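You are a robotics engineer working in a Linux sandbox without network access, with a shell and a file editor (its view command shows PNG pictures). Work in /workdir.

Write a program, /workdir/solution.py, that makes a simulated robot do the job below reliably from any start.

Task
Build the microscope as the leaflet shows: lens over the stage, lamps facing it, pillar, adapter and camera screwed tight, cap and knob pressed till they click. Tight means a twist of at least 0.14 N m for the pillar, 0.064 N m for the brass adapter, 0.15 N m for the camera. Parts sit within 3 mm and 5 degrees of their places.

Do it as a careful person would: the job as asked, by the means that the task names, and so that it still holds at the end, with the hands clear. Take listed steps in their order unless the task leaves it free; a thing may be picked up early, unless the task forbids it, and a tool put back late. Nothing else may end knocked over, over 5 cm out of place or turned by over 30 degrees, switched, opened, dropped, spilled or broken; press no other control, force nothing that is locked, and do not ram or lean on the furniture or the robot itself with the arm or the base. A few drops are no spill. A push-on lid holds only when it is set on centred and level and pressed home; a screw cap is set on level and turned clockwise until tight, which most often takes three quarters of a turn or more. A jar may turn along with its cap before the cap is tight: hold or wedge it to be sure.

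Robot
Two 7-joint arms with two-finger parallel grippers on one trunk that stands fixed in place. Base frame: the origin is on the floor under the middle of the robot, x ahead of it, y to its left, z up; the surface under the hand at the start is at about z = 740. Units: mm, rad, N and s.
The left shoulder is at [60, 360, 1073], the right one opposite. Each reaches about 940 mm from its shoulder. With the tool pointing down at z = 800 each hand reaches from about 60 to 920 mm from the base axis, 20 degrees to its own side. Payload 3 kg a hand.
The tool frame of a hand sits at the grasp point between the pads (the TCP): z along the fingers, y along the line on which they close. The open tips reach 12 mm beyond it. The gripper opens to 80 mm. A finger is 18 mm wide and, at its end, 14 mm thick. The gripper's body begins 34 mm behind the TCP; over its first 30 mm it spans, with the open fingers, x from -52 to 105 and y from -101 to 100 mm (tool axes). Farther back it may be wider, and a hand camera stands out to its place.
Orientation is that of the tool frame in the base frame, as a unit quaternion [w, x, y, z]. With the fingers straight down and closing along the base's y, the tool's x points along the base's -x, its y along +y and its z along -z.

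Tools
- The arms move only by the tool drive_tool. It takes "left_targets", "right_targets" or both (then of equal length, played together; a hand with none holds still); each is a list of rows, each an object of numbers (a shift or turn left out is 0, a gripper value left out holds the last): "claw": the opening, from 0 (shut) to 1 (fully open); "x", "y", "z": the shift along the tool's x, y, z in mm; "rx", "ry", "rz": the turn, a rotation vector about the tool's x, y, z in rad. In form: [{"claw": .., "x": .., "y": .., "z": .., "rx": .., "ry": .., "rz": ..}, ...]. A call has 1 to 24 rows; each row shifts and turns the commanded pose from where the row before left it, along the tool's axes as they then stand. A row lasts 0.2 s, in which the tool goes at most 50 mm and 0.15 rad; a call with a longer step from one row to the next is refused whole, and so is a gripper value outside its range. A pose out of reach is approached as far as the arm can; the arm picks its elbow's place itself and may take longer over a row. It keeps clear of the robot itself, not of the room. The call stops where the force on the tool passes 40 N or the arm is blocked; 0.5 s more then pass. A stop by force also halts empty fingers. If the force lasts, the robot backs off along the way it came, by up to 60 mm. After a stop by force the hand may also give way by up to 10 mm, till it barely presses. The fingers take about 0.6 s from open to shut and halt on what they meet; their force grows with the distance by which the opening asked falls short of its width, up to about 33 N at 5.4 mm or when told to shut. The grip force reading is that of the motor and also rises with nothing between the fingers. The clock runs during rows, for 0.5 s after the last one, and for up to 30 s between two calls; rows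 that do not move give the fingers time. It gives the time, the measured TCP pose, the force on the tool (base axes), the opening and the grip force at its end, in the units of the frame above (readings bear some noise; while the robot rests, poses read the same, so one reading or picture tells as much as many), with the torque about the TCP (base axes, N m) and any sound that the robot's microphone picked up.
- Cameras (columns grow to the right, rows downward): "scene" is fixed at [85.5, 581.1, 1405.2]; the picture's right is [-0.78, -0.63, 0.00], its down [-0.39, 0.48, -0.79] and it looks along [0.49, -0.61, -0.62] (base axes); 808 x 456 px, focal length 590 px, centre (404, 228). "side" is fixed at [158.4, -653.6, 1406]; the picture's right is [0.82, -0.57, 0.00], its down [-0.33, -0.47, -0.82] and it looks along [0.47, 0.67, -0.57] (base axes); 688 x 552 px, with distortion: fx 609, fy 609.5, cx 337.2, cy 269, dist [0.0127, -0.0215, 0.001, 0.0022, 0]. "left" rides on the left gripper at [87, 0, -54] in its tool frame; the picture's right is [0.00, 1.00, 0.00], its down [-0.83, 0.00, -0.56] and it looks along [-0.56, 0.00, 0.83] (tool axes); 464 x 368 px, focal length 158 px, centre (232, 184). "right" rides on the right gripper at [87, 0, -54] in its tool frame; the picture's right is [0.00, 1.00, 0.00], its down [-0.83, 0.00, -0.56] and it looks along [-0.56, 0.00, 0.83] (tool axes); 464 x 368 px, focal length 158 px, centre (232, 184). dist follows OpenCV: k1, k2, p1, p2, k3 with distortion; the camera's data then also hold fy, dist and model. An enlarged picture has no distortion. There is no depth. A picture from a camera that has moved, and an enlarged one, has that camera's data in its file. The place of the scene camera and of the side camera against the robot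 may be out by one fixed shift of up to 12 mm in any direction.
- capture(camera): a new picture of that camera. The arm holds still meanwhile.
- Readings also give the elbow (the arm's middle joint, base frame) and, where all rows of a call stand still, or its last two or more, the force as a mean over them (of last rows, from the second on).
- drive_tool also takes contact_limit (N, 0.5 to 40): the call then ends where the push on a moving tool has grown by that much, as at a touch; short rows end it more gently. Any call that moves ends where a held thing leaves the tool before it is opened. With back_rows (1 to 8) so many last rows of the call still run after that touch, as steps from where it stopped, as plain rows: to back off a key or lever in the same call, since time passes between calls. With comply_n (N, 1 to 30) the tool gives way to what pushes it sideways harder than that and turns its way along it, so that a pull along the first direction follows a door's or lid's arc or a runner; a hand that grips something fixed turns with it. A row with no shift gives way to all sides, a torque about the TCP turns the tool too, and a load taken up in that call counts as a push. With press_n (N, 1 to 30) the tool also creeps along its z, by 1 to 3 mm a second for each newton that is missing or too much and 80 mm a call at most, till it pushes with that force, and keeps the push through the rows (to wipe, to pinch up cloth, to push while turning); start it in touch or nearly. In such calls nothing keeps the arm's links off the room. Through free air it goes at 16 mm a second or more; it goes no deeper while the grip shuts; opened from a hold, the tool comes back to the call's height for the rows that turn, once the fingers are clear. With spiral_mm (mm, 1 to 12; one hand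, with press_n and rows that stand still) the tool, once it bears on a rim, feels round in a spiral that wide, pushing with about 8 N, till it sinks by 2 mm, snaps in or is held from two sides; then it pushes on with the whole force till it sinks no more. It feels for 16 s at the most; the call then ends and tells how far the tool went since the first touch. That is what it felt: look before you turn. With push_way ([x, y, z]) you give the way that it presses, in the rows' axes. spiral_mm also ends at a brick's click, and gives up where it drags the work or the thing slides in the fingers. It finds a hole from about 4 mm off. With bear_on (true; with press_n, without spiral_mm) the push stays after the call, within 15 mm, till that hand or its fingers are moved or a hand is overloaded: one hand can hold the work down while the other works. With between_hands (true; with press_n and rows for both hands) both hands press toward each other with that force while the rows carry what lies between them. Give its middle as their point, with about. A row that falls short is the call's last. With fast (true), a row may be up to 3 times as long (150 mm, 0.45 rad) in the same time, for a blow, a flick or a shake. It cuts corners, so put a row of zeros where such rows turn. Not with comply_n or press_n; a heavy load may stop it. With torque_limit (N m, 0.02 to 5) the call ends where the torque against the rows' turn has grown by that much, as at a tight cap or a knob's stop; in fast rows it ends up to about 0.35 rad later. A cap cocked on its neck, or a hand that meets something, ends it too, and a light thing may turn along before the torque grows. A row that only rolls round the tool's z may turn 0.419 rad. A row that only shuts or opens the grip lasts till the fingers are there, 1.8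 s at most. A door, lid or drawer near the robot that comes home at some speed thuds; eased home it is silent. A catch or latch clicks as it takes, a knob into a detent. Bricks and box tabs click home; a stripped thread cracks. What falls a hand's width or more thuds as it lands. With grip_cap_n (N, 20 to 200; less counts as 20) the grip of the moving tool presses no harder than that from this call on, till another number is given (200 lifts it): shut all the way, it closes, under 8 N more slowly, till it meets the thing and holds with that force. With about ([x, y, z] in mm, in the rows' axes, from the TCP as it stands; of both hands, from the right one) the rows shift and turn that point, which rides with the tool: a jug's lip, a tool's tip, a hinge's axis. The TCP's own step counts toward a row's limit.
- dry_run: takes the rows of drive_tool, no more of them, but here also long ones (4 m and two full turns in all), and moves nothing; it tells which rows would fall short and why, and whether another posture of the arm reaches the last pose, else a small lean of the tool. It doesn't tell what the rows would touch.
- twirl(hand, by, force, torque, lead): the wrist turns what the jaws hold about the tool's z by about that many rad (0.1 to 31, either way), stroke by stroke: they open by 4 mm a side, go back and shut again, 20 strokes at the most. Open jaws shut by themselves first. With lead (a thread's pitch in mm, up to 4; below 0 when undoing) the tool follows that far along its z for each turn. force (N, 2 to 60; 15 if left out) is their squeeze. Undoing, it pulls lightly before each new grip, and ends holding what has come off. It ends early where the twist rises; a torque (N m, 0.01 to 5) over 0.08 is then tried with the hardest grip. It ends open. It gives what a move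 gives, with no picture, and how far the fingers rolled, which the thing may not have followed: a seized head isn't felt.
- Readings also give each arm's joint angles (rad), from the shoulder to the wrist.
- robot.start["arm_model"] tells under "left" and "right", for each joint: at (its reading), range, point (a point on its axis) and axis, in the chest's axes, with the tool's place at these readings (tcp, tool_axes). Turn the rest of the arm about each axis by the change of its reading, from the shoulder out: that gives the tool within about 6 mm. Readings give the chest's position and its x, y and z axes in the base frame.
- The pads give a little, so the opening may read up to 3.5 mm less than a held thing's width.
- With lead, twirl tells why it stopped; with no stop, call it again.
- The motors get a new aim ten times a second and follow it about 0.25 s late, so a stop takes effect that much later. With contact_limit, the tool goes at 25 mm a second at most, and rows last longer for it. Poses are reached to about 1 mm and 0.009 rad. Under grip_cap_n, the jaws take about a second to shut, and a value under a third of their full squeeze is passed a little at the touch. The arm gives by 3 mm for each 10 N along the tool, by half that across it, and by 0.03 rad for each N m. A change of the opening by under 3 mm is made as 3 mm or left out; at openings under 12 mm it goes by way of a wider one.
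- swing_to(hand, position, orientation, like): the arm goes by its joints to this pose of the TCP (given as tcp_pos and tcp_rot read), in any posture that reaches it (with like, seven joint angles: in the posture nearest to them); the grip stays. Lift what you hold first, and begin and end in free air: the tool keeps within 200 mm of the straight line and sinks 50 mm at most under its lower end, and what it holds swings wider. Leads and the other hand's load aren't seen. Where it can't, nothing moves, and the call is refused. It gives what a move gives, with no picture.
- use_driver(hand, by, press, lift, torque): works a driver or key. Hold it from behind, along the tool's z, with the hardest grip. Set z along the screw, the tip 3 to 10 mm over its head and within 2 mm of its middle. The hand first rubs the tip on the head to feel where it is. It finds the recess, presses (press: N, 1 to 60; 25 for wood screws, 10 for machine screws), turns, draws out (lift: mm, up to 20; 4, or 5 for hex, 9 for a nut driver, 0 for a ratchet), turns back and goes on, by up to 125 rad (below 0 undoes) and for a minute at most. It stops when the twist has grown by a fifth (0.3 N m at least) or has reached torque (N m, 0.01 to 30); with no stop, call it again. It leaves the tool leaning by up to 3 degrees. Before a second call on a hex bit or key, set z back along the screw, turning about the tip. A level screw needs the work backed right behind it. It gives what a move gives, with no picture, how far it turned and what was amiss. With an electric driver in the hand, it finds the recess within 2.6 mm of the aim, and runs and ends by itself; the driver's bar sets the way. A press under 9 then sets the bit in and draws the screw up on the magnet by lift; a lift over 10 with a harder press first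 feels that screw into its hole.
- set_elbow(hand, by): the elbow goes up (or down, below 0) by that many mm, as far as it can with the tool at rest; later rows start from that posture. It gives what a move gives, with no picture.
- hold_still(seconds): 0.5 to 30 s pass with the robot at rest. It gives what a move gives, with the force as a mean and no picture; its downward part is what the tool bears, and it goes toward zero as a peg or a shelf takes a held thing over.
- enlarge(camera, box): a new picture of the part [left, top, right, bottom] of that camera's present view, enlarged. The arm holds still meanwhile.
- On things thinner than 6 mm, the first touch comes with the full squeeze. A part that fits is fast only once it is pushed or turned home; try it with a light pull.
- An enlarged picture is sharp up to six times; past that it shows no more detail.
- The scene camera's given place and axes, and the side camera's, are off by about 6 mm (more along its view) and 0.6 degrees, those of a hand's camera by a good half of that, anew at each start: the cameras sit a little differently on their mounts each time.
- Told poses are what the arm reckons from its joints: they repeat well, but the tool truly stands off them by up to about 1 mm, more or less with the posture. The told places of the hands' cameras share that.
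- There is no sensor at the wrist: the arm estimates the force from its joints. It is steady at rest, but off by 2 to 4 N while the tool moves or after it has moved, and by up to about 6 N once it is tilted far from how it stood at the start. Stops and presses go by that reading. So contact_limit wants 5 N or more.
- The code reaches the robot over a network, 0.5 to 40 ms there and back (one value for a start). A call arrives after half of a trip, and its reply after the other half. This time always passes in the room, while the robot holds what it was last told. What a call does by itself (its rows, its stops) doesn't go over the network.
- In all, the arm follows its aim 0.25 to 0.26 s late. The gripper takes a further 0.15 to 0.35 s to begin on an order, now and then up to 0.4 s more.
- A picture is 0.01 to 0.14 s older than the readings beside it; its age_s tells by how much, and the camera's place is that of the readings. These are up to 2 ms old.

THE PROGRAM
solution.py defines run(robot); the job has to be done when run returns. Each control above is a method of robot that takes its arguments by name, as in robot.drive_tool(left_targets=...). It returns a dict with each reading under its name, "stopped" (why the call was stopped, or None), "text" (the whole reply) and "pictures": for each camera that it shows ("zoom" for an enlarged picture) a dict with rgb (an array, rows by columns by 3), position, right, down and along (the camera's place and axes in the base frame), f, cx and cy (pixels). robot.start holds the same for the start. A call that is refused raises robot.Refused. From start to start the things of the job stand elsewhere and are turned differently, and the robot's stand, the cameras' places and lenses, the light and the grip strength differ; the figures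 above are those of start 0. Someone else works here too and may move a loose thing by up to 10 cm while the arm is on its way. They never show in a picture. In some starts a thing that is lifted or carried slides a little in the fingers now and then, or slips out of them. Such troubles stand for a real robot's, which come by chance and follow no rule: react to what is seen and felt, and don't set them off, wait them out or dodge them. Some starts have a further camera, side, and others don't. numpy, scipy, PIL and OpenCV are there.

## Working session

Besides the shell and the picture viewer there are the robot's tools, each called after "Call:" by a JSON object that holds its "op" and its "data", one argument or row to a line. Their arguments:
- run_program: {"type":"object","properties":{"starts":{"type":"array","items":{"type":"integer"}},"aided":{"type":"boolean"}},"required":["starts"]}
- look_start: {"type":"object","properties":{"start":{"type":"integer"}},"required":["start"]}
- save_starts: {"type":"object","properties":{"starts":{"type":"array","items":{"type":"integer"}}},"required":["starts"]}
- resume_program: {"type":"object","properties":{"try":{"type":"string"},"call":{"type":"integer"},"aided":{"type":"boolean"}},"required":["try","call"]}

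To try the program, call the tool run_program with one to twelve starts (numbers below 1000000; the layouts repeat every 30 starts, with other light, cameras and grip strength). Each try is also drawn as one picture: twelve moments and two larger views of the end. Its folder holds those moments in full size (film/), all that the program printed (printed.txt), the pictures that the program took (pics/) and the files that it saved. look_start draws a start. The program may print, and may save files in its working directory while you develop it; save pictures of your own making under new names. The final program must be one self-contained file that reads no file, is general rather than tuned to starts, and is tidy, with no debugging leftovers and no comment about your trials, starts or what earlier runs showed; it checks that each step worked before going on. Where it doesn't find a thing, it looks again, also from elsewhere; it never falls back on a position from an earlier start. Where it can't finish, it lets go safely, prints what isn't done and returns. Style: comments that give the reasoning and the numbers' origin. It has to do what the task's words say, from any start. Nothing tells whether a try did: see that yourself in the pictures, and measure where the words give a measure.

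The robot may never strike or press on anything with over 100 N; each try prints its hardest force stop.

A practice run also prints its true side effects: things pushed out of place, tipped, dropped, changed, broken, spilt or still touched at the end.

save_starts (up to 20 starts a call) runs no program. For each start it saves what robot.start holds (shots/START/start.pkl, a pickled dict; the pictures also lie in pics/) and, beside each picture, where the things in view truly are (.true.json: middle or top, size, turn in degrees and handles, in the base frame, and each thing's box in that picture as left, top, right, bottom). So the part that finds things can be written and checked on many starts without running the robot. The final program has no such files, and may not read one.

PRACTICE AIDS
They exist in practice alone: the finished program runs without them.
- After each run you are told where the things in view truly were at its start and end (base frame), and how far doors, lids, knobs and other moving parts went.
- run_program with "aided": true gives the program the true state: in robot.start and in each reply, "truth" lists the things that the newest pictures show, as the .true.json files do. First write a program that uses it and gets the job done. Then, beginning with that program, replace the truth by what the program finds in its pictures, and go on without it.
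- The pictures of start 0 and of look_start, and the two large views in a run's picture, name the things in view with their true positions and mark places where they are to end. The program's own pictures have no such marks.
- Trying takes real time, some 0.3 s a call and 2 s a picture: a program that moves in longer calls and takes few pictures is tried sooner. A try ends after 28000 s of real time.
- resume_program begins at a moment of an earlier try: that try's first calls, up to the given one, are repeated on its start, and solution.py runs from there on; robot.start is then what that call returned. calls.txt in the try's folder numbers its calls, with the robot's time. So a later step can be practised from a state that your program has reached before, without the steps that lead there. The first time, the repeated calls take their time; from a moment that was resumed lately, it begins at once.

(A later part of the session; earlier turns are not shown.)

```bash
cd /workdir; cat src/k_handle.py src/m_fetch.py
```

```text
# ----------------------------------------------------------------------------
# Taking, putting down and handing over
# ----------------------------------------------------------------------------

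TOUCH = 8.0  # N; the force reading is off by up to 4 N while the arm moves
HAND_BREADTH = 125.0  # how far the hand and its camera reach out from the fingers, with room to spare
GIVE = 0.4   # mm by which arm, pads and microscope give for each newton of push


def glance(bench, hand, part, shift, twist):
    """Measure anew, from where the hand stands, a part that may be off by that much. Gives whether it was there."""
    hand.rig.rest()
    view, before = snap(hand, apply(part.pose, part.model.shell), 20), part.pose
    share, _ = fit_edges(part, [view], bench.scenery(), np.repeat([shift, twist], 3), (2 * shift + 1, 2, *FINE))
    if share < 0.8 * SURE:
        part.pose = before
    return share >= 0.8 * SURE


def approach(bench, part, dock):
    """Bring the fingers to the part, after a last look: it may have been moved while the arm was on its way."""
    hand = dock.hand
    hand.back_off()
    hand.grip(dock.opening)
    hand.mishaps.append(dock.at @ dock.grip.tool)  # till it has gone well
    hand.travel(*dock.empty)
    if not glance(bench, hand, part, 1.2, min(0.02, 0.6 / part.model.radius)):
        raise Trouble(f"the {part.name} is not where it was")
    if hand.other.held is part:
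        hand.other.hold = inverse(hand.other.pose) @ part.pose
    tool = part.pose @ dock.grip.tool
    hand.move(shifted(dock.empty[0], (tool - dock.at @ dock.grip.tool)[:3, 3]))
    hand.move(tool, contact_limit=TOUCH)
    if pose_gap(hand.pose, tool)[0] > 3:
        if not hand.other.held:  # another part may have been moved here
            search_bench(bench, but=part)
        raise Trouble(f"the fingers met something on their way to the {part.name}")


def take(bench, part, dock):
    hand, giver = dock.hand, dock.hand.other
    part.pose = dock.at
    if giver.held is part:
        giver.hold = inverse(giver.pose) @ part.pose
    approach(bench, part, dock)
    # The closing pads draw the part to their middle.
    hold = inverse(hand.pose) @ part.pose
    hold[1, 3] -= apply(hold, dock.grip.tool[:3, 3])[1]
    hand.shut_on(dock.grip.width)
    if not -4.5 < hand.width - dock.grip.width < 2:  # the pads give by up to 3.5 mm
        hand.grip(dock.opening)
        raise Trouble(f"the fingers closed on something other than the {part.name}")
    hand.held, hand.hold, hand.dock, giver.held = part, hold, dock, None
    hand.mishaps.pop()


def lift(hand):
    hand.move(shifted(hand.aim, 10 * Z), step=5)
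    hand.move(shifted(hand.aim, (hand.dock.loaded[0][2, 3] - hand.aim[2, 3]) * Z), step=25)


def check_hold(bench, hand):
    """Measure how the part lies in the fingers. Gives whether it has slid so far that the grip is another one.

    Between the pads it is freest to slide along them and to pivot about the closing line."""
    part, tool, dock = hand.held, hand.pose, hand.dock
    model, expected = part.model, part.pose
    lever = part.middle - tool[:3, 3]
    shifts = [np.r_[axis * size, 0, 0, 0] for axis, size in zip(tool[:3, :3].T, (2, 1, 2))]
    turns = [np.r_[np.cross(axis, lever), axis] * size for axis, size in zip(tool[:3, :3].T, (0.02, 0.05, 0.02))]
    spread = np.transpose(shifts + turns)
    hand.rig.rest()
    views = [snap(hand, apply(expected, model.shell), 20)]
    share, _ = fit_edges(part, views, bench.scenery(), spread, (4, 2.5, *FINE))
    if share < SURE + 0.2:
        guesses = [tool @ pose(slide, turn(Y * angle * DEG)) @ hand.hold
                   for angle in range(-72, 73, 8) for slide in (0 * Z, 7 * Z, 7 * X, -7 * X)]
        views.append(snap(hand, apply(expected, model.shell), 20 + 0.5 * model.radius))
        share = bench.best_fit(part, [part.pose] + guesses, views, spread)
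    if share < (0.8 if model.alike_poses(part.pose, expected, 3, 0.06) else 1.05) * SURE:
        part.pose = expected
        raise Trouble(f"it doesn't show how the {part.name} lies in the fingers")
    hand.hold = inverse(tool) @ part.pose
    if model.alike_poses(hand.hold, inverse(dock.grip.tool), 3.5, 0.06):
        return False
    builds = dock.grip.builds and model.twist(hand.hold[:3, :3], dock.grip.tool[:3, :3].T) < 15 * DEG
    dock.grip = Grip(inverse(hand.hold), dock.grip.width, builds=builds)
    return True


def carry(hand, options):
    """Bring the held part over the best of the options for a dock."""
    hand.other.park()
    dock = next(docks(hand, hand.held, options), None)
    if not dock:
        raise Trouble(f"there is no way to put the {hand.held.name} in its place")
    hand.dock = dock
    hand.mishaps.append(dock.at @ dock.grip.tool)
    hand.travel(*dock.loaded)
    hand.mishaps.pop()
    return dock


def push(hand, axis, force):
    """Press against the axis by position; press_n would leave the robot's aim at a depth that it doesn't tell.
    The arm bends aside under the push and would shove the foot, so its aim gives way to that, by 0.3 mm a newton."""
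    hand.move(hand.aim, linger=2)
    unloaded, start, across = hand.read("mean force"), hand.pose, np.eye(3) - np.outer(axis, axis)
    for _ in range(6):
        felt = hand.read("mean force") - unloaded
        missing, aside = force - felt @ axis, across @ (0.3 * felt - (hand.pose - start)[:3, 3])
        if missing < 3 and np.linalg.norm(aside) < 1.2:
            break
        hand.move(shifted(hand.aim, 0.8 * aside - axis * GIVE * np.clip(missing, 0, 12)), linger=3)


def release_seated(hand, opening):
    """Open the fingers on a part that is on its mate. A lens that is free to rock in its ring as they open may
    kick, which undoes the threads, so the optics are pressed flat on the ring till then."""
    eased, rocks = hand.aim, hand.held and hand.held.model in OPTICS
    if rocks:
        with contextlib.suppress(Bump):
            push(hand, -eased[:3, 2], 1.5 * TOUCH)
    hand.release(opening)
    if rocks:
        hand.move(eased)


def let_go(hand, release=Hand.release):
    hand.move(hand.pose, linger=1)  # aiming at where it stands eases the arm
    release(hand, hand.dock.opening)
    hand.back_off(-hand.aim[:3, 2])


def put_down(hand, spots):
    """Rest the held part at one of the (pose, cost), feeling for the ground. If it has slid in, so that the
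    fingertips would come down first, it is let go a few millimetres higher."""
    dock = carry(hand, [(shifted(at, 6 * high * Z), hand.dock.grip, cost + 2 * high)
                        for at, cost in spots for high in (0, 1)])
    tool = dock.at @ inverse(hand.hold)
    if not hand.move(shifted(tool, 8 * Z), step=5, contact_limit=TOUCH):
        hand.move(shifted(tool, -7 * Z), step=2, contact_limit=0.75 * TOUCH)
    let_go(hand)


def free_spots(bench, part, down=-Z):
    """Places on the bare board for the part with that side down, near and roomy ones first. Each is a list of the
    poses, 30 degrees apart about the upright, in which it is clear of other things."""
    model, board, step, most = part.model, WORK_BOARD.solids[0], 3, 40
    grid = np.dstack(np.meshgrid(*[np.arange(-half, half, step) for half in board.half[:2]], board.half[2:]))
    grid = apply(board.frame, grid)
    ground = apply(bench.board.pose, grid)
    # Lifted a little, points tell where something is nearer to them than the board is.
    free = np.min([thing.distance(ground + 7 * Z, 10) for thing in bench.rig.known(but=[part])], axis=0) > 6
    gaps = np.minimum(step * cv2.distanceTransform(free.astype(np.uint8), cv2.DIST_L2, 3), most)
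    reach, poses, rooms = math.ceil(model.radius / step) + 2, [], []
    for yaw in range(0, 360, 30):
        attitude = turn(Z * yaw * DEG) @ shortest_turn(down, -Z)
        shell = (model.shell - model.middle) @ attitude.T
        outline = cv2.convexHull(np.round(shell[:, :2] / step).astype(np.int32) + reach)
        shadow = cv2.dilate(cv2.fillConvexPoly(np.zeros((2 * reach + 1,) * 2, np.uint8), outline, 1), None)
        rooms.append(cv2.erode(gaps, shadow, borderType=cv2.BORDER_CONSTANT, borderValue=0)[::6, ::6].ravel())
        poses.append(pose(-attitude @ model.middle - shell[:, 2].min() * Z, attitude))
    grid, ground, rooms = grid[::6, ::6].reshape(-1, 3), ground[::6, ::6].reshape(-1, 3), np.transpose(rooms)
    costs = (np.linalg.norm(ground - part.middle, axis=1) + 6 * (most - rooms.max(1))
             + 100 * ((grid[:, 0] > 60) & (np.abs(grid[:, 1]) < 180)))  # beside the pillar the hand has little room
    return [[bench.board.pose @ shifted(poses[k], grid[i]) for k in np.argsort(-rooms[i], kind="stable")
             if rooms[i, k] > max(2, rooms[i].max() - 12)]
            for i in np.argsort(costs) if rooms[i].max() > 2 and not bench.behind_foot(ground[i])]


def lay_aside(bench, hand, clear_of=None):
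    """Put the held part down in a free place: upright if it stands, else on a side, else as it hangs in the fingers.
    If it was in another part's way, it goes farther from that than the hand is wide."""
    part, spots = hand.held, []
    sides = [Y, -Y, -X] if part.model is LAMP else [-Z] if part.model is FOCUS_ARM else [-Z, X, -X]
    hand.back_off()
    for rank, down in enumerate(sides + [-part.pose[2, :3]]):
        free = [spot for spot in free_spots(bench, part, down)
                if not clear_of or clear_of.distance(apply(spot[0], part.model.shell), 200).min() > HAND_BREADTH + 10]
        for i, spot in enumerate(free[:16] + free[16::8]):
            spots += [(at, 1.5 * min(rank, 1) + 3 * (rank == len(sides)) + 0.05 * i) for at in spot]
    put_down(hand, spots)


def drag_ways(bench, part):
    """All round, and along the leaflet. A round part on its side would roll from under the fingers, unless it goes
    along its axis."""
    axis, along = part.pose[:3, 2], bench.leaflet.pose[:3, 1]
    if part.model.round and abs(axis[2]) < 0.5:
        return unit([axis * (1, 1, 0), axis * (-1, -1, 0)])
    return [*circle(12), along, -along]


def find_drag(bench, part):
    """A dock for the fingertips on top of a part that lies too close to others to be gripped, and the shortest level
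    shift after which it could be. As dragging is rough, the shift goes a little farther."""
    model, at, things = part.model, part.pose, bench.rig.known(but=[part])
    shell = apply(at, model.shell)
    offs = np.linalg.norm((shell - part.middle)[:, :2], axis=1)
    top = np.append(part.middle[:2], shell[offs < offs.min() + 12, 2].max() + 5)
    presses = [(at, Grip(inverse(at) @ pose(top, tool_axes(yaw * DEG, tilt * DEG)) @ pose(-TIP * Z), 0), abs(tilt) / 5)
               for yaw in range(-90, 91, 15) for tilt in (0, 15, -15, 30)]
    presses = [dock for hand in nearer_hands(bench.rig, top) for dock in docks(hand, part, presses, lift=False)]
    for length, way in itertools.product((8, 20, 40, 65, 100, 140, 190, 250, 320), drag_ways(bench, part)):
        shift = way * (length + 15)
        path = np.array([shifted(at, share * shift) for share in np.linspace(0, 1, 12 + length // 10)])
        room = room_left(model.shell + 3 * at[2, :3], 0.0, path, things)  # lifted, so that the ground doesn't count
        x, y, _ = apply(inverse(bench.table.pose), top + shift)
        on_table = min(x - TABLE.low[0], TABLE.high[1] - y) > model.radius
        if room.min() < min(room[0], 1.5) - 1.5 or not on_table or not presses:
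            continue
        if any(next(pick_ups(hand, part, shifted(at, way * length), steepest=35 * DEG), None) for hand in bench.rig.hands):
            for dock in presses:
                hand, tools = dock.hand, path @ dock.grip.tool
                postures = hand.arm.follow(dock.posture, tools) if hand.room(tools, things, 0).min() > 1 else None
                if postures is not None and hand.arm_room(postures, things).min() > 1:
                    return dock, shift
    return None


def drag(bench, part, dock, shift):
    """The pads grip better than the board does, so a part that they press on slides along with them."""
    hand, dock.opening = dock.hand, 0
    hand.other.park()
    approach(bench, part, dock)
    hand.move(shifted(hand.aim, -10 * Z), step=2, contact_limit=0.75 * TOUCH)
    hand.move(shifted(hand.aim, -GIVE * TOUCH * Z))
    hand.move(shifted(hand.aim, shift), step=3, contact_limit=2 * TOUCH)
    hand.aim, part.pose = hand.pose, shifted(part.pose, shift)
    hand.back_off()
    hand.grip(FULL_OPENING)


def fits_beside(grip, other):
    """Whether two hands can hold a part with these grips, and open."""
    shapes = [hand_shape(round(g.width + 10)) for g in (grip, other)]
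    between = inverse(grip.tool) @ other.tool
    return all((model.distance(apply(t, points)) - wanted).min() > 3
               for (model, _, _), (_, points, wanted), t in zip(shapes, shapes[::-1], (between, inverse(between))))


def find_meeting(bench, giver, part, grip, other):
    """Docks for both hands at a part in the air. The tools form a V, low over the board in case the part falls."""
    taker, things = giver.other, bench.rig.known(but=[part])
    across = unit(grip.tool[:3, 2] - other.tool[:3, 2])
    down = unit(grip.tool[:3, 2] + other.tool[:3, 2] - 0.01 * np.cross(across, np.cross(across, grip.tool[:3, 0])))
    level = (np.column_stack([giver.sign * X, -giver.sign * Y, -Z]) @ np.array([np.cross(across, down), across, down]))
    options = np.array(list(itertools.product((-70, 10), (-200, -100, 0, 100), (130, 190, 250, 310),
                                              (0, -0.3, 0.3), (0, -0.5, -1.0, 0.4), (0, -0.4, 0.4))))
    places = apply(bench.board.pose, options[:, :3])
    costs = options[:, 2] / 150 + np.abs(places[:, 1]) / 200 + np.abs(options[:, 3:]).sum(1) * 0.6
    order = np.argsort(costs)[:500]
    rotations = Rotation.from_rotvec(options[order, 3:]).as_matrix() @ level
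    ats = np.array([pose(place - rotation @ part.model.middle, rotation) for place, rotation in zip(places[order], rotations)])
    found = []
    for batch in np.array_split(np.arange(len(ats)), 5):
        for hand, g in ((taker, other), (giver, grip)):
            batch = batch[hand.room(ats[batch] @ g.tool, things, g.width + 14, (part.model, inverse(g.tool))) >= FREE_AIR + 3]
            postures = dict(zip(batch, hand.arm.solve(ats[batch] @ g.tool)))
            batch = batch[[bool(postures[i]) for i in batch]]
        for i in batch:
            at = ats[i]
            taking = find_dock(taker, part, at, other, False, giver.body(at @ grip.tool, postures[i][0], grip.width))
            giving = taking and find_dock(giver, part, at, grip, False,
                                          taker.body(at @ other.tool, taking.posture, other.width))
            if giving:
                strain = giver.arm.strain(giving.posture) + taker.arm.strain(taking.posture)
                found.append((costs[order[i]] + strain, giving, taking))
            if len(found) == 6:
                break
        if found:
            return min(found, key=lambda entry: entry[0])[1:]
    return None


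def hand_over(bench, giving, taking):
    giver, part = giving.hand, giving.hand.held
    giver.travel(giving.at @ giving.grip.tool, giving.posture)
    if check_hold(bench, giver):
        raise Trouble(f"the {part.name} has slid in the fingers")
    giver.move(giving.at @ inverse(giver.hold))
    take(bench, part, taking)
    giver.release(giving.opening)
    giver.move(shifted(giver.aim, (giving.empty[0] - giving.at @ giving.grip.tool)[:3, 3]), step=20)
    giver.park()
# ----------------------------------------------------------------------------
# Getting a part into a grip from which it can be built in
# ----------------------------------------------------------------------------

def pick_up(bench, part, dock):
    dock.hand.other.park()
    take(bench, part, dock)
    lift(dock.hand)
    check_hold(bench, dock.hand)
    return dock.hand


def with_either_hand(bench, part, way):
    """The first plan that the way gives for a hand, the nearer hand first."""
    return next(filter(None, map(way, nearer_hands(bench.rig, part.middle))), None)


def any_pick_up(bench, part):
    return with_either_hand(bench, part, lambda hand: next(pick_ups(hand, part, part.pose, steepest=60 * DEG), None))


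def neighbours(bench, part):
    """The loose parts within a hand's breadth of it, the nearest first."""
    gaps = {other: part.distance(apply(other.pose, other.model.shell), 200).min() for other in bench.loose(but=[part])}
    return sorted((other for other, gap in gaps.items() if gap < HAND_BREADTH), key=gaps.get)


def in_the_way(bench, part):
    """The neighbours without any one of which the part could be picked up."""
    for other in neighbours(bench, part):
        other.astray = True
        freed, other.astray = any_pick_up(bench, part), False
        if freed:
            yield other


def remove_one(bench, part, others):
    """Lay the first of the others that can be picked up well away from the part. Gives whether there was one."""
    for other in others:
        locate(bench, other)
        if dock := any_pick_up(bench, other):
            lay_aside(bench, pick_up(bench, other, dock), clear_of=part)
            return True
    return False


def make_room(bench, part):
    """Lift the part to a freer place; else a neighbour that is in the way; else drag the part; else at least thin
    out its neighbours. Gives whether there was anything to do."""
    if dock := any_pick_up(bench, part):
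        lay_aside(bench, pick_up(bench, part, dock))
    elif not remove_one(bench, part, in_the_way(bench, part)):
        if plan := find_drag(bench, part):
            drag(bench, part, *plan)
        else:
            return remove_one(bench, part, neighbours(bench, part))
    return True


def clear_behind_foot(bench):
    """Move the parts that the pillar would shut in, the larger ones first while there is most room for them."""
    for part in sorted(bench.parts, key=lambda p: -p.model.radius):
        if part not in bench.fixed and part.model is not PILLAR and (part.pose is None or bench.behind_foot(part.middle)):
            locate(bench, part)
            if bench.behind_foot(part.middle) and make_room(bench, part):
                locate(bench, part)


def fetch(bench, step):
    """Take the part with a grip from which it can be built in: at once if it lies well, else after standing it
    upright on the board, else by passing it to the other hand, if need be after making room for one of these.
    Gives the hand that has it."""
    part, model = step.part, step.part.model

    @functools.lru_cache(maxsize=None)
    def builds(hand, grip):
        return grip.builds and any(find_dock(hand, part, at, grip) for at, _, _ in step.places(grip)
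                                   if (at @ grip.tool)[2, 2] < -math.cos(STEEPEST))

    def at_once(hand, at):
        return next(pick_ups(hand, part, at, functools.partial(builds, hand)), None)

    def by_standing(hand):
        def handy(spot):  # those of its poses from which either hand can go on
            good = [at for at in spot[:1 if model.round else None] if at_once(hand, at) or at_once(hand.other, at)]
            return spot if good and model.round else good

        spots = filter(None, map(handy, free_spots(bench, part)[:40]))
        picks = pick_ups(hand, part, part.pose, lambda grip: abs(grip.tilt) <= 60 and not grip.lengthwise)
        picks = list({dock.grip: dock for dock in list(itertools.islice(picks, 8))[::-1]}.values())[::-1]
        for spot in itertools.islice(spots, 8 if picks else 0):
            for dock in picks:
                if next(docks(hand, part, [(at, dock.grip, 0) for at in spot]), None):
                    return dock, [(at, 0) for at in spot]

    @functools.lru_cache(maxsize=None)
    def partners(hand, tilt, grip):
        """The best grips for the other hand to take over with, tilted that far at most."""
        if grip.lengthwise:
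            return []
        spins = [pose(rotation=turn(Z * yaw * DEG)) for yaw in (range(0, 360, 90) if step.free else [0])]
        owns = sorted((g for g in grips(model) if g.builds and abs(g.tilt) <= tilt), key=lambda g: g.cost + abs(g.tilt) / 60)
        found = ((spin, own) for own in owns for spin in spins
                 if fits_beside(grip, Grip(spin @ own.tool, own.width)) and builds(hand.other, own))
        return list(itertools.islice(found, 3))

    def by_passing(tilt, hand):
        picks = pick_ups(hand, part, part.pose, functools.partial(partners, hand, tilt), steepest=35 * DEG)
        for dock in itertools.islice(picks, 5):
            for spin, own in partners(hand, tilt, dock.grip):
                if meeting := find_meeting(bench, hand, part, dock.grip, Grip(spin @ own.tool, own.width)):
                    meeting[1].at, meeting[1].grip = meeting[1].at @ spin, own
                    return dock, meeting

    first = functools.partial(with_either_hand, bench, part)
    for _ in range(6):
        if dock := first(lambda hand: at_once(hand, part.pose)):
            return pick_up(bench, part, dock)
        if model is not LAMP and (plan := first(by_standing)):  # a lamp would have to balance on its plug
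            put_down(pick_up(bench, part, plan[0]), plan[1])
        elif plan := first(functools.partial(by_passing, 0)) or first(functools.partial(by_passing, 90)):
            hand = pick_up(bench, part, plan[0])
            hand_over(bench, *plan[1])
            return hand.other
        elif not make_room(bench, part):
            break
        locate(bench, part)
    raise no_way(bench, part)


def no_way(bench, part):
    """With nothing else left, the ways that have failed get another chance."""
    for hand in bench.rig.hands:
        hand.mishaps.clear()
    return Trouble(f"there is no way to take the {part.name}")


def regrip(bench, step):
    """Take a part that is on its mate already, to press or turn it home; if it can be, with a grip that gets there."""
    part = step.part
    for anyhow, hand in itertools.product((False, True), nearer_hands(bench.rig, part.middle)):
        for dock in pick_ups(hand, part, part.pose, lambda grip: grip.builds, lift=False):
            if anyhow or find_dock(hand, part, step.seat_near(dock.at), dock.grip, lift=False):
                hand.other.park()
                take(bench, part, dock)
                return hand
    raise no_way(bench, part)
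```

```bash
cd /workdir; cat src/n_insert.py src/o_run.py
```

```text
# ----------------------------------------------------------------------------
# Putting a part in, pressing it and screwing it tight
# ----------------------------------------------------------------------------

HOVER = 14.0  # how far over its mate a part is held while both are measured
SHORT = 20 * DEG  # a stroke that ends sooner has met the twist at once


def seat_in_sight(bench, hand, step):
    """The seat as the hand's camera shows it. One view of a small part serves for this moment only."""
    mate, known = step.mate, step.mate.pose
    bench.refit(mate, [snap(hand, apply(step.seat, circle(8) * 15 + step.entry * Z), 35)])
    seat = step.seat_near(step.part.pose)
    if mate is not bench.foot:
        mate.pose = known
    return seat


def insert(bench, hand, step):
    """Line the held part up over its mate by sight, and lower it by feel."""
    part, over = step.part, pose((step.entry + HOVER) * Z)
    for _ in range(5):
        dock = carry(hand, step.places(hand.dock.grip))
        if check_hold(bench, hand):
            continue
        depth = step.thread[0] if step.thread else (inverse(step.seat) @ dock.at)[2, 3]
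        hand.move(step.seat_near(dock.at) @ over @ inverse(hand.hold))
        if step.thread:  # begin with a long stroke, so that the thread has caught before the fingers open
            hand.follow(arc(hand, part.pose, stroke_ends(hand, dock.at)[1]))
        for _ in range(3):
            if slid := check_hold(bench, hand):
                break
            seat = seat_in_sight(bench, hand, step)
            error, _ = pose_gap(part.pose, seat @ over)
            hand.move(seat @ over @ inverse(hand.hold))
            if error < 3:
                break
        if not slid and lower(hand, step, seat, depth):
            return
        hand.back_off()
    raise Trouble(f"the {part.name} does not go in")


def lower(hand, step, seat, depth):
    """Lower the part till it is that high over its seat, or till it clicks. Where it bears on a rim, feel for the
    hole. Gives whether it got there."""
    axis, clicks = seat[:3, 2], hand.rig.clicks

    def there():
        step.fast |= bool(step.click) and hand.rig.clicks > clicks
        off = (inverse(seat) @ step.part.pose)[:3, 3]
        return step.fast if step.click else -3 < off[2] - depth < 2 and math.hypot(off[0], off[1]) < 5

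    for force in (step.click or TOUCH) + np.array([0, 5, 0]):
        # Aim a little too deep, so that the touch ends the move, unless the fingers would meet something there.
        drop = (inverse(seat) @ hand.aim @ hand.hold)[2, 3] - depth + (0 if step.part.model in SLIDES else 2.5)
        hand.move(shifted(hand.aim, -axis * drop), step=4, contact_limit=TOUCH)
        if there():
            break
        if not hand.drive([{}] * 3, hand.pose, press_n=float(force), spiral_mm=4,
                          push_way=(-axis @ hand.aim[:3, :3]).tolist()):
            # With no stop the robot goes on aiming as deep as it pressed.
            hand.move(shifted(hand.aim, axis * GIVE * force), linger=2)
            hand.aim = hand.pose
        if there():
            break
    return there()


def arc(hand, frame, angle, advance=0.0):
    """The tool's path as it turns about a frame's z (anticlockwise) and sinks along it."""
    count = max(1, math.ceil(abs(angle) / ROW_TURN))
    return [frame @ pose(-Z * advance * share, turn(Z * angle * share)) @ inverse(frame) @ hand.aim
            for share in np.arange(1, count + 1) / count]


def turning_opening(hand):
    """The camera's corners need the full opening to pass between the fingers."""
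    return hand.dock.grip.width + 10 if hand.held.model.round else FULL_OPENING


def stroke_ends(hand, at):
    """How far the hand is to turn about the part's axis, clockwise (below 0) and back. On the focus arm the pads
    have to open and shut more across the arm than along it, or they would send it swinging."""
    things, grip, model, ends = hand.rig.known(but=[hand.held]), hand.dock.grip, hand.held.model, []
    facing = wrap(heading((at @ grip.tool)[:3, 1]) - math.pi / 2, math.pi) if model in RIDERS else 0
    for way in (-1, 1):
        span = (45 if model in RIDERS else 90) * DEG - way * facing
        angles, q = way * np.linspace(0, max(span, 0), 10), hand.posture
        tools = [at @ pose(rotation=turn(Z * angle)) @ grip.tool for angle in angles]
        room = np.minimum(*[hand.room(tools, things, width) for width in (turning_opening(hand), grip.width)])
        ends.append(0.0)
        for angle, tool, gap in zip(angles, tools, room):
            q = hand.arm.follow(q, [tool]) if gap > 3 else None
            if q is None or hand.arm_room(q, things)[0] < 5 or not hand.arm.low[6] + 0.1 < q[0, 6] < hand.arm.high[6] - 0.1:
                break
            q, ends[-1] = q[0], angle
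    return ends


def screw(bench, hand, step):
    """Turn the part on in light strokes till the thread's turns are done, and then tight in short, firm ones.

    The torque reading is rough: one stroke in seven stops without cause, and one in three misses the twist. So the
    signs are counted. Three early stops show the thread's end as well as the number of turns does, and two more,
    from firm strokes, that it is tight."""
    part, (length, turns, force, twist) = step.part, step.thread
    frame = pose(part.pose[:3, 3], step.seat_near(part.pose)[:3, :3])
    axis, whole = frame[:3, 2], turns * 2 * math.pi
    low, high = stroke_ends(hand, frame)
    if high - low < 2 * SHORT:
        raise Trouble(f"there is no room to turn the {part.name}")
    held, yaw, signs, most = inverse(frame) @ hand.pose, 0.0, 0, max(step.turned, whole) + whole
    while signs < 5:
        if step.turned > most:
            raise Trouble(f"the {part.name} does not come tight")
        if yaw - low < SHORT:
            frame, yaw = grip_anew(bench, hand, frame, yaw, low, high)
            held = hand.dock.grip.tool
        signs = max(signs, 3 * (step.turned > whole + 0.5))
        firm, stop = signs >= 3, None
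        with contextlib.suppress(Bump):  # the push and the jolt of a stroke may add up to the robot's limit
            if firm:
                push(hand, axis, force)
            else:
                hand.move(shifted(hand.aim, -axis * GIVE * 5))
            stroke = min(yaw - low, 2 * SHORT if firm else math.pi)
            pivot = pose((hand.aim @ inverse(held))[:3, 3], frame[:3, :3])  # the arm's bend doesn't turn along
            stop = hand.follow(arc(hand, pivot, -stroke, length * stroke / whole), torque_limit=twist if firm else 0.3)
        now = inverse(frame) @ hand.pose @ inverse(held)
        done = wrap(yaw - heading(now[:3, 0]) - 2) + 2
        if stop is not None:
            signs = signs + (firm or done < SHORT) if stop else max(signs - 1, 0)
        if step.turned < whole:
            frame = shifted(frame, -axis * length * done / whole)
        yaw, step.turned = yaw - done, step.turned + max(done, 0.05)
        with contextlib.suppress(Bump):  # unloaded and back on the axis, but no higher than the pads have slid down
            hand.move(frame @ pose(min(now[2, 3], 0) * Z, turn(Z * yaw)) @ held, linger=1)
    step.fast = True


def grip_anew(bench, hand, frame, yaw, low, high):
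    """Let go at that yaw about the frame's z, turn back and take hold again. Gives the new frame and yaw.

    Once let go, a part on the focus arm may swing aside and spin, and the open fingers would sweep it away. So the
    hand goes over it first, and brings it back afterward. Along the arm, only the whole foot can have shifted."""
    part, grip, drift = hand.held, hand.dock.grip, np.zeros(3)
    release_seated(hand, turning_opening(hand))
    if part.model in RIDERS:
        sight_rider(bench, hand, part)
        drift = frame[:3, :2] @ apply(inverse(frame), part.middle)[:2]
        drift *= np.linalg.norm(drift) > 1.5  # less is within the error of one view
    faces = heading((inverse(frame) @ part.pose)[:3, 0])
    start = high if part.model.round else low + SHORT + (faces - low - SHORT) % (math.pi / 2)
    there, turned = shifted(frame, drift), pose(rotation=turn(Z * start)) @ grip.tool
    if drift.any():
        hand.move(shifted(hand.aim, drift))
    hand.follow(arc(hand, there, start - yaw))
    hand.move(there @ turned)
    hand.shut_on(grip.width)
    if not -4.5 < hand.width - grip.width < 3:
        raise Trouble(f"the fingers missed the {part.name}")
    hand.held, hand.hold = part, inverse(grip.tool)
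    if drift.any():
        along = bench.foot.pose[:3, 0]
        frame = shifted(frame, along * (drift @ along))
        hand.move(frame @ turned, step=2)
    return frame, start


def sight_rider(bench, hand, part):
    """Measure a part on the focus arm between the open fingers; the lamps stop it within 15 mm to either side."""
    hand.rig.rest()
    model, before, spread = part.model, part.pose, (2.5, 2.5, 1.5, 0.02, 0.02, 0.06)
    views = [snap(hand, apply(before, model.shell), 25)]
    if fit_edges(part, views, bench.scenery(), spread, (6, 2, *FINE))[0] < SURE + 0.15:
        guesses = [model.changed(before, np.r_[bench.foot.pose[:3, 1] * aside, before[:3, 2] * yaw * DEG])
                   for aside in range(-15, 16, 5) for yaw in ([0] if model.round else range(-45, 45, 15))]
        if bench.best_fit(part, [part.pose] + guesses, views, spread) < 0.8 * SURE:
            part.pose = before
            raise Trouble(f"the {part.name} has swung out of the fingers")
# ----------------------------------------------------------------------------
# The job
# ----------------------------------------------------------------------------

TRIES = 9


def swing_of(bench):
    """The angle about the pillar by which the focus arm's ring is off the stage."""
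    ring = apply(inverse(bench.foot.pose) @ bench.focus_arm.pose, (-PILLAR_X, 0, RING_TOP))
    return math.atan2(-ring[1], PILLAR_X - ring[0])


def carry_riders(bench, motion):
    """Follow a motion of the focus arm with all that is built on it."""
    for rider in {*bench.fixed, bench.focus_arm}:
        if rider.model in RIDERS:
            rider.pose = motion @ rider.pose


def hang_focus_arm(bench, swing):
    """Follow the focus arm to its place at that swing. A measured tilt is too rough to turn a thread about, so it
    takes the one that the play of its collar gives it: 1.1 mm over the collar's height of 33.5 mm."""
    collar = bench.foot.pose @ pose((PILLAR_X, 0, 74), turn(Z * swing))
    carry_riders(bench, collar @ pose((0.55, 0, 0.6), turn(-Y * 1.1 / 33.5)) @ inverse(bench.focus_arm.pose))


def centre_lens(bench, hand):
    """Swing the focus arm over the stage by the part that is still in the fingers."""
    pivot, angle = bench.focus_arm.pose[:3, 3], swing_of(bench)
    if abs(angle) * PILLAR_X > 0.6:
        motion = pose(pivot, turn(-angle * Z)) @ pose(-pivot)
        carry_riders(bench, motion)
        hand.move(motion @ hand.pose, step=2, linger=2)


def measure_swing(bench, hand):
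    """Find how far the focus arm has swung. The lamps stop the lens at about ten degrees; only if the arm isn't
    within that is it sought all round, in wider pictures, and then measured again."""
    arm = bench.focus_arm
    for border, reach in ((18, 15), (90, 96), (18, 15)):
        views, foot_views = close_ups(hand, arm, border, also=bench.foot)
        bench.refit(bench.foot, foot_views)
        before = arm.pose
        guesses = [before @ pose(rotation=turn(Z * angle * DEG)) for angle in range(-reach, reach + 1, 3)]
        share = bench.best_fit(arm, guesses, views, (1.5, 1.5, 1, 0.015, 0.015, 0.02))
        swing, arm.pose = swing_of(bench), before
        if share > SURE:
            hang_focus_arm(bench, swing)
            if reach == 15:
                return
    raise Trouble("the focus arm is not on the pillar as it should be")


def survey(bench, hand):
    """After trouble, the foot may have been shoved and the focus arm swung."""
    bench.refit(bench.foot, close_ups(hand, bench.foot, 40), shoves=(7, 15, 24, 34, 45))
    if bench.focus_arm in bench.fixed:
        measure_swing(bench, hand)


def fault(bench, step, attempt):
    """What is amiss with a step, if anything. The task allows 3 mm and 5 degrees. Each part that goes on the focus arm
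    swings it a little, so it is centred closely only with the last; the first attempts aim at half of what is allowed."""
    part, (aside, above, angle) = step.part, step.misfit()
    if aside > 2.5 or abs(above) > 2.5 or angle > 4.5 * DEG:
        return f"the {part.name} is not in its place"
    if (step.click or step.thread) and not step.fast:
        return f"the {part.name} is not fast"
    allowed = 5 if part.model is not CAMERA else 1.4 if attempt < 3 else 2.2
    if part.model in RIDERS and abs(swing_of(bench)) * PILLAR_X > allowed:
        return "the lens is not over the stage"
    return None


def inspect(bench, hand, step, attempt):
    """Look at the part on its mate from two sides."""
    part, model = step.part, step.part.model
    if model in RIDERS:
        measure_swing(bench, hand)
    if pose_gap(part.pose, step.seat_near(part.pose))[0] > 6 and model is not FOCUS_ARM:  # it has slid or swung there
        part.pose = step.seat_near(part.pose)
    views, mate_views = close_ups(hand, part, also=step.mate)
    bench.refit(step.mate, mate_views)
    if bench.best_fit(part, [part.pose, step.seat_near(part.pose)], views,
                      np.repeat([2, min(0.05, 2 / model.radius)], 3)) < SURE:
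        raise Trouble(f"the {part.name} does not show in its place")
    aside, above, angle = step.misfit()
    print(f"The {part.name} is {aside:.1f} mm aside, {above:.1f} mm above and {angle / DEG:.1f} degrees off its seat.")
    if amiss := fault(bench, step, attempt):
        raise Trouble(amiss)
    if model.round:  # its yaw doesn't show, and its tilt is known better from its seat
        part.pose = pose(part.middle, step.seat[:3, :3]) @ pose(-model.middle)
    elif model is FOCUS_ARM:
        hang_focus_arm(bench, swing_of(bench))


def fit_part(bench, step):
    """Put the part in, or go on with it where it is on its mate already. Gives the hand that did it."""
    part, again = step.part, step.engaged()
    if again:
        if step.thread:  # a thread holds it straight
            part.pose = pose(part.middle, step.seat_near(part.pose)[:3, :3]) @ pose(-part.model.middle)
        hand = regrip(bench, step)
    else:
        step.fast, step.turned, hand = False, 0.0, fetch(bench, step)
        insert(bench, hand, step)
    try:
        if step.thread and not step.fast:
            screw(bench, hand, step)
        elif again and not step.fast and not lower(hand, step, step.seat_near(part.pose), 0):
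            raise Trouble(f"the {part.name} does not go home")
        if part.model in RIDERS:
            with contextlib.suppress(Bump):  # the inspection will tell what has come of it
                centre_lens(bench, hand)
    finally:
        let_go(hand, release_seated)
    if part.model in SLIDES:
        part.pose = step.seat_near(part.pose)
    return hand


def build_in(bench, step, attempt):
    """Do a step and check it. One that was done before is only checked."""
    part, hand = step.part, nearer_hands(bench.rig, step.seat[:3, 3])[0]
    if part in bench.fixed:
        bench.fixed.remove(part)
    else:
        if attempt:
            survey(bench, hand)
        part.likely = step.likely()
        locate(bench, part)
        if fault(bench, step, attempt):
            hand = fit_part(bench, step)
    inspect(bench, hand, step, attempt)
    part.margin = 1.0
    bench.fixed.append(part)
    for either in bench.rig.hands:
        either.mishaps.clear()


def free_hands(bench, steps):
    """After trouble: leave a part that is on its mate there, and put any other down; at last just where it is."""
    for hand, step in itertools.product(bench.rig.hands, steps):
        if hand.held is step.part and step.mate in bench.fixed and step.engaged():
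            let_go(hand, release_seated)
        for _ in range(3):
            if hand.held is step.part:
                with contextlib.suppress(Trouble):
                    lay_aside(bench, hand)
        if hand.held is step.part:
            hand.move(shifted(hand.aim, (TABLE_HEIGHT - hand.aim[2, 3]) * Z), step=5, contact_limit=TOUCH)
            let_go(hand)


def persist(bench, steps, work):
    """Try the work, with empty hands, till it goes without trouble. Gives whether it did."""
    for attempt in range(TRIES):
        try:
            free_hands(bench, steps)
            work(attempt)
            return True
        except Trouble as trouble:
            print(f"Trouble: {trouble}.")
    return False


def run(robot):
    bench = Bench(Rig(robot))
    if not persist(bench, [], functools.partial(explore, bench)):
        print("Not done: the kit was not found, and nothing was built.")
        return
    steps = leaflet_steps(bench)
    # The lamps only stand in their sockets, where a swinging lens may hit them, so they get a second look at the end.
    for step in steps + [step for step in steps if step.part.model in (LAMP, CAMERA)]:
        if step.part.model is PILLAR:
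            persist(bench, steps, lambda _: clear_behind_foot(bench))
        if not persist(bench, steps, functools.partial(build_in, bench, step)):
            break
    persist(bench, steps, lambda _: [hand.park() for hand in bench.rig.hands])
    left = [step.part.name for step in steps if step.part not in bench.fixed]
    print(f"Not done: {', '.join(left)}." if left else "The microscope is built.")
```

Call:
{"op": "run_program", "data": {
  "starts": [241,242,243,245,246,249,250,252]
}}

```text
start 241: the program ran to its end; ended at 2038 s after 1496 calls; force stops 0; side effects: none; picture: runs/046_start241/film.png
truly, at the start (base frame, mm): stage disc middle [443.0, 225.0, 761.0], turned -90.0 degrees; lamp middle [377.0, -46.0, 754.0], turned -127.0 degrees; lamp middle [683.0, -186.0, 757.0], turned 105.0 degrees; height sleeve middle [657.0, 329.0, 783.0], turned -23.0 degrees; focus arm middle [529.0, 300.0, 765.0], turned -90.0 degrees; zoom lens middle [750.0, 24.0, 773.0], turned 24.0 degrees; dimmer knob middle [514.0, 375.0, 756.0], turned -165.0 degrees; pillar middle [643.0, 215.0, 837.0], turned -90.0 degrees; pillar cap middle [402.0, -216.0, 755.0], turned -155.0 degrees; brass adapter middle [708.0, -243.0, 758.0], turned 173.0 degrees; camera middle [570.0, -43.0, 771.0], turned 34.0 degrees; white charging lead middle [667.0, -310.0, 742.0]; microscope foot middle [558.0, 85.0, 764.0], turned -90.0 degrees; microscope work board middle [543.0, 85.0, 751.0], turned -90.0 degrees; small flat plug middle [766.0, -284.0, 744.0], turned -90.0 degrees; wide plug middle [767.0, -336.0, 744.0], turned -90.0 degrees
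truly, at the end (base frame, mm): stage disc middle [534.0, 84.0, 765.0], turned -141.0 degrees; lamp middle [534.0, 136.0, 796.0], turned -90.0 degrees; lamp middle [533.0, 32.0, 796.0], turned 90.0 degrees; height sleeve middle [624.0, 84.0, 803.0], turned -22.0 degrees; focus arm middle [575.0, 85.0, 854.0], turned -91.0 degrees; zoom lens middle [535.0, 85.0, 833.0], turned -89.0 degrees; dimmer knob middle [486.0, 139.0, 775.0], turned -6.0 degrees; pillar middle [624.0, 84.0, 857.0], turned -1.0 degrees; pillar cap middle [624.0, 84.0, 945.0], turned -160.0 degrees; brass adapter middle [533.0, 85.0, 881.0], turned -29.0 degrees; camera middle [532.0, 85.0, 916.0], turned -147.0 degrees

start 242: the program ran to its end; ended at 1837 s after 1345 calls; force stops 0; side effects: none; picture: runs/046_start242/film.png
truly, at the start (base frame, mm): stage disc middle [393.0, 225.0, 761.0], turned -90.0 degrees; lamp middle [332.0, 115.0, 754.0], turned -165.0 degrees; lamp middle [563.0, -176.0, 757.0], turned -11.0 degrees; height sleeve middle [676.0, 339.0, 775.0], turned 150.0 degrees; focus arm middle [504.0, 312.0, 765.0], turned 12.0 degrees; zoom lens middle [432.0, -57.0, 784.0], turned -101.0 degrees; dimmer knob middle [367.0, 301.0, 756.0], turned -161.0 degrees; pillar middle [593.0, 215.0, 837.0], turned -90.0 degrees; pillar cap middle [630.0, -231.0, 753.0], turned 15.0 degrees; brass adapter middle [642.0, -142.0, 766.0], turned -167.0 degrees; camera middle [540.0, -64.0, 771.0], turned -52.0 degrees; white charging lead middle [617.0, -310.0, 742.0]; small flat plug middle [716.0, -284.0, 744.0], turned -90.0 degrees; wide plug middle [717.0, -336.0, 744.0], turned -90.0 degrees; microscope foot middle [508.0, 85.0, 764.0], turned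 -90.0 degrees; microscope work board middle [493.0, 85.0, 751.0], turned -90.0 degrees
truly, at the end (base frame, mm): stage disc middle [482.0, 86.0, 765.0], turned -45.0 degrees; lamp middle [482.0, 139.0, 796.0], turned -90.0 degrees; lamp middle [482.0, 34.0, 796.0], turned 90.0 degrees; height sleeve middle [572.0, 86.0, 803.0], turned 135.0 degrees; focus arm middle [524.0, 87.0, 854.0], turned -90.0 degrees; zoom lens middle [483.0, 86.0, 833.0], turned 72.0 degrees; dimmer knob middle [434.0, 140.0, 775.0], turned -25.0 degrees; pillar middle [572.0, 86.0, 857.0], turned -23.0 degrees; pillar cap middle [572.0, 86.0, 945.0], turned -56.0 degrees; brass adapter middle [481.0, 86.0, 881.0], turned 42.0 degrees; camera middle [480.0, 86.0, 916.0], turned -54.0 degrees

start 243: the program ran to its end; ended at 2372 s after 1702 calls; force stops 1, the hardest at 40 N; side effects: none; picture: runs/046_start243/film.png
truly, at the start (base frame, mm): stage disc middle [593.0, 275.0, 761.0], turned -90.0 degrees; lamp middle [540.0, 218.0, 757.0], turned -95.0 degrees; lamp middle [565.0, -66.0, 757.0], turned 160.0 degrees; height sleeve middle [842.0, 363.0, 783.0], turned 70.0 degrees; focus arm middle [758.0, 445.0, 765.0], turned -101.0 degrees; zoom lens middle [840.0, 0.0, 784.0], turned -11.0 degrees; dimmer knob middle [650.0, 415.0, 756.0], turned 40.0 degrees; pillar middle [793.0, 265.0, 837.0], turned -90.0 degrees; pillar cap middle [790.0, -185.0, 752.0], turned -170.0 degrees; brass adapter middle [528.0, -137.0, 762.0], turned 70.0 degrees; camera middle [709.0, -14.0, 771.0], turned 135.0 degrees; microscope foot middle [708.0, 135.0, 764.0], turned -90.0 degrees; microscope work board middle [693.0, 135.0, 751.0], turned -90.0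 degrees
truly, at the end (base frame, mm): stage disc middle [686.0, 135.0, 765.0], turned -56.0 degrees; lamp middle [686.0, 188.0, 796.0], turned -90.0 degrees; lamp middle [686.0, 84.0, 796.0], turned 88.0 degrees; height sleeve middle [776.0, 136.0, 803.0], turned -45.0 degrees; focus arm middle [727.0, 135.0, 854.0], turned -90.0 degrees; zoom lens middle [686.0, 135.0, 833.0], turned 91.0 degrees; dimmer knob middle [638.0, 190.0, 775.0], turned -151.0 degrees; pillar middle [776.0, 136.0, 857.0], turned 1.0 degrees; pillar cap middle [776.0, 136.0, 945.0], turned -95.0 degrees; brass adapter middle [685.0, 135.0, 881.0], turned -136.0 degrees; camera middle [683.0, 135.0, 917.0], turned 25.0 degrees

start 245: the program ran to its end; ended at 1844 s after 1329 calls; force stops 1, the hardest at 40 N; side effects: none; picture: runs/046_start245/film.png
truly, at the start (base frame, mm): stage disc middle [393.0, 225.0, 761.0], turned -90.0 degrees; lamp middle [352.0, 33.0, 757.0], turned -111.0 degrees; lamp middle [677.0, -226.0, 748.0], turned -40.0 degrees; height sleeve middle [669.0, 280.0, 775.0], turned -150.0 degrees; focus arm middle [479.0, 300.0, 765.0], turned -90.0 degrees; zoom lens middle [593.0, -45.0, 784.0], turned -90.0 degrees; dimmer knob middle [490.0, 384.0, 756.0], turned -15.0 degrees; pillar middle [593.0, 215.0, 837.0], turned -90.0 degrees; pillar cap middle [668.0, -122.0, 747.0], turned 47.0 degrees; brass adapter middle [578.0, -118.0, 766.0], turned 149.0 degrees; camera middle [499.0, -69.0, 771.0], turned 14.0 degrees; white charging lead middle [617.0, -310.0, 742.0]; microscope foot middle [508.0, 85.0, 764.0], turned -90.0 degrees; small flat plug middle [716.0, -284.0, 744.0], turned -90.0 degrees; microscope work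 board middle [493.0, 85.0, 751.0], turned -90.0 degrees; wide plug middle [717.0, -336.0, 744.0], turned -90.0 degrees
truly, at the end (base frame, mm): stage disc middle [482.0, 87.0, 765.0], turned -140.0 degrees; lamp middle [482.0, 138.0, 796.0], turned -90.0 degrees; lamp middle [481.0, 34.0, 796.0], turned 90.0 degrees; height sleeve middle [572.0, 86.0, 803.0], turned -168.0 degrees; focus arm middle [523.0, 87.0, 854.0], turned -91.0 degrees; zoom lens middle [483.0, 88.0, 833.0], turned 65.0 degrees; dimmer knob middle [434.0, 141.0, 775.0], turned 145.0 degrees; pillar middle [572.0, 86.0, 857.0], turned -20.0 degrees; pillar cap middle [572.0, 86.0, 945.0], turned 53.0 degrees; brass adapter middle [481.0, 87.0, 882.0], turned -14.0 degrees; camera middle [480.0, 87.0, 917.0], turned -143.0 degrees

start 246: the program ran to its end; ended at 1910 s after 1413 calls; force stops 0; side effects: none; picture: runs/046_start246/film.png
truly, at the start (base frame, mm): stage disc middle [493.0, 75.0, 761.0], turned -90.0 degrees; lamp middle [438.0, 35.0, 757.0], turned 88.0 degrees; lamp middle [780.0, -345.0, 748.0], turned -10.0 degrees; height sleeve middle [690.0, 199.0, 783.0], turned 141.0 degrees; focus arm middle [579.0, 150.0, 765.0], turned -90.0 degrees; zoom lens middle [647.0, -195.0, 784.0], turned 29.0 degrees; dimmer knob middle [493.0, 243.0, 756.0], turned -23.0 degrees; pillar middle [693.0, 65.0, 837.0], turned -90.0 degrees; pillar cap middle [435.0, -303.0, 752.0], turned -82.0 degrees; brass adapter middle [673.0, -311.0, 766.0], turned -113.0 degrees; camera middle [574.0, -217.0, 771.0], turned -90.0 degrees; microscope foot middle [608.0, -65.0, 764.0], turned -90.0 degrees; microscope work board middle [593.0, -65.0, 751.0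], turned -90.0 degrees; white charging lead middle [717.0, -460.0, 742.0]
truly, at the end (base frame, mm): stage disc middle [584.0, -65.0, 765.0], turned -142.0 degrees; lamp middle [585.0, -13.0, 796.0], turned -90.0 degrees; lamp middle [584.0, -117.0, 796.0], turned 90.0 degrees; height sleeve middle [675.0, -65.0, 803.0], turned 129.0 degrees; focus arm middle [626.0, -64.0, 854.0], turned -91.0 degrees; zoom lens middle [585.0, -63.0, 833.0], turned -14.0 degrees; dimmer knob middle [537.0, -10.0, 775.0], turned 139.0 degrees; pillar middle [674.0, -65.0, 857.0], turned -17.0 degrees; pillar cap middle [674.0, -65.0, 945.0], turned -41.0 degrees; brass adapter middle [584.0, -64.0, 882.0], turned -74.0 degrees; camera middle [583.0, -64.0, 917.0], turned 165.0 degrees

start 249: the program ran to its end; ended at 1923 s after 1414 calls; force stops 1, the hardest at 40 N; side effects: none; picture: runs/046_start249/film.png
truly, at the start (base frame, mm): stage disc middle [493.0, 125.0, 761.0], turned -90.0 degrees; lamp middle [471.0, 54.0, 757.0], turned 58.0 degrees; lamp middle [506.0, -230.0, 780.0], turned 0.0 degrees; height sleeve middle [799.0, 238.0, 757.0], turned 86.0 degrees; focus arm middle [579.0, 200.0, 765.0], turned -90.0 degrees; zoom lens middle [464.0, -55.0, 784.0], turned 25.0 degrees; dimmer knob middle [599.0, 257.0, 756.0], turned -108.0 degrees; pillar middle [693.0, 115.0, 837.0], turned -90.0 degrees; pillar cap middle [695.0, -334.0, 752.0], turned -63.0 degrees; brass adapter middle [784.0, -330.0, 758.0], turned 168.0 degrees; camera middle [716.0, -183.0, 771.0], turned 64.0 degrees; white charging lead middle [717.0, -410.0, 742.0]; black charging lead middle [718.0, -534.0, 742.0]; small flat plug middle [816.0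, -384.0, 744.0], turned -90.0 degrees; microscope foot middle [608.0, -15.0, 764.0], turned -90.0 degrees; wide plug middle [817.0, -436.0, 744.0], turned -90.0 degrees
truly, at the end (base frame, mm): stage disc middle [584.0, -16.0, 765.0], turned -49.0 degrees; lamp middle [584.0, 36.0, 796.0], turned -90.0 degrees; lamp middle [583.0, -68.0, 796.0], turned 90.0 degrees; height sleeve middle [674.0, -16.0, 803.0], turned -135.0 degrees; focus arm middle [625.0, -15.0, 854.0], turned -91.0 degrees; zoom lens middle [584.0, -15.0, 833.0], turned 167.0 degrees; dimmer knob middle [536.0, 38.0, 775.0], turned 138.0 degrees; pillar middle [674.0, -16.0, 857.0], turned -4.0 degrees; pillar cap middle [673.0, -16.0, 945.0], turned -135.0 degrees; brass adapter middle [583.0, -15.0, 882.0], turned -9.0 degrees; camera middle [582.0, -15.0, 917.0], turned 18.0 degrees

start 250: the program ran to its end; ended at 1901 s after 1387 calls; force stops 0; side effects: none; picture: runs/046_start250/film.png
truly, at the start (base frame, mm): stage disc middle [493.0, 75.0, 761.0], turned -90.0 degrees; lamp middle [759.0, -39.0, 749.0], turned 175.0 degrees; lamp middle [694.0, -394.0, 770.0], turned 59.0 degrees; height sleeve middle [652.0, 140.0, 783.0], turned 104.0 degrees; focus arm middle [464.0, 185.0, 765.0], turned 53.0 degrees; zoom lens middle [737.0, -192.0, 784.0], turned -7.0 degrees; dimmer knob middle [699.0, 241.0, 756.0], turned 44.0 degrees; pillar middle [693.0, 65.0, 837.0], turned -90.0 degrees; pillar cap middle [457.0, -345.0, 755.0], turned 139.0 degrees; brass adapter middle [787.0, -364.0, 758.0], turned -76.0 degrees; camera middle [445.0, -162.0, 771.0], turned -44.0 degrees; white charging lead middle [717.0, -460.0, 742.0]; microscope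 foot middle [608.0, -65.0, 764.0], turned -90.0 degrees; microscope work board middle [593.0, -65.0, 751.0], turned -90.0 degrees; small flat plug middle [816.0, -434.0, 744.0], turned -90.0 degrees; black charging lead middle [718.0, -584.0, 742.0]
truly, at the end (base frame, mm): stage disc middle [584.0, -64.0, 765.0], turned -155.0 degrees; lamp middle [585.0, -13.0, 796.0], turned -90.0 degrees; lamp middle [584.0, -117.0, 796.0], turned 90.0 degrees; height sleeve middle [675.0, -65.0, 803.0], turned 102.0 degrees; focus arm middle [626.0, -65.0, 854.0], turned -90.0 degrees; zoom lens middle [585.0, -65.0, 833.0], turned 144.0 degrees; dimmer knob middle [537.0, -11.0, 775.0], turned -165.0 degrees; pillar middle [674.0, -65.0, 857.0], turned -10.0 degrees; pillar cap middle [674.0, -65.0, 945.0], turned 141.0 degrees; brass adapter middle [584.0, -65.0, 882.0], turned 118.0 degrees; camera middle [583.0, -65.0, 917.0], turned -61.0 degrees

start 252: the program ran to its end; ended at 1863 s after 1401 calls; force stops 1, the hardest at 40 N; side effects: none; picture: runs/046_start252/film.png
truly, at the start (base frame, mm): stage disc middle [543.0, 125.0, 761.0], turned -90.0 degrees; lamp middle [492.0, -164.0, 757.0], turned -159.0 degrees; lamp middle [509.0, -324.0, 758.0], turned 9.0 degrees; height sleeve middle [869.0, 217.0, 775.0], turned -123.0 degrees; focus arm middle [626.0, 289.0, 765.0], turned -176.0 degrees; zoom lens middle [512.0, -40.0, 784.0], turned -131.0 degrees; dimmer knob middle [498.0, 268.0, 756.0], turned 65.0 degrees; pillar middle [743.0, 115.0, 837.0], turned -90.0 degrees; pillar cap middle [813.0, -299.0, 747.0], turned 129.0 degrees; brass adapter middle [809.0, -234.0, 762.0], turned -85.0 degrees; camera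 middle [625.0, -152.0, 771.0], turned 29.0 degrees; white charging lead middle [767.0, -410.0, 742.0]; microscope foot middle [658.0, -15.0, 764.0], turned -90.0 degrees; microscope work board middle [643.0, -15.0, 751.0], turned -90.0 degrees; small flat plug middle [866.0, -384.0, 744.0], turned -90.0 degrees; black charging lead middle [768.0, -534.0, 742.0]
truly, at the end (base frame, mm): stage disc middle [633.0, -16.0, 765.0], turned -49.0 degrees; lamp middle [633.0, 37.0, 796.0], turned -90.0 degrees; lamp middle [633.0, -67.0, 796.0], turned 91.0 degrees; height sleeve middle [723.0, -16.0, 803.0], turned -154.0 degrees; focus arm middle [675.0, -15.0, 854.0], turned -91.0 degrees; zoom lens middle [634.0, -15.0, 833.0], turned 75.0 degrees; dimmer knob middle [585.0, 39.0, 775.0], turned -114.0 degrees; pillar middle [723.0, -15.0, 857.0], turned -6.0 degrees; pillar cap middle [723.0, -15.0, 945.0], turned 131.0 degrees; brass adapter middle [632.0, -14.0, 882.0], turned 166.0 degrees; camera middle [631.0, -14.0, 917.0], turned -19.0 degrees
```

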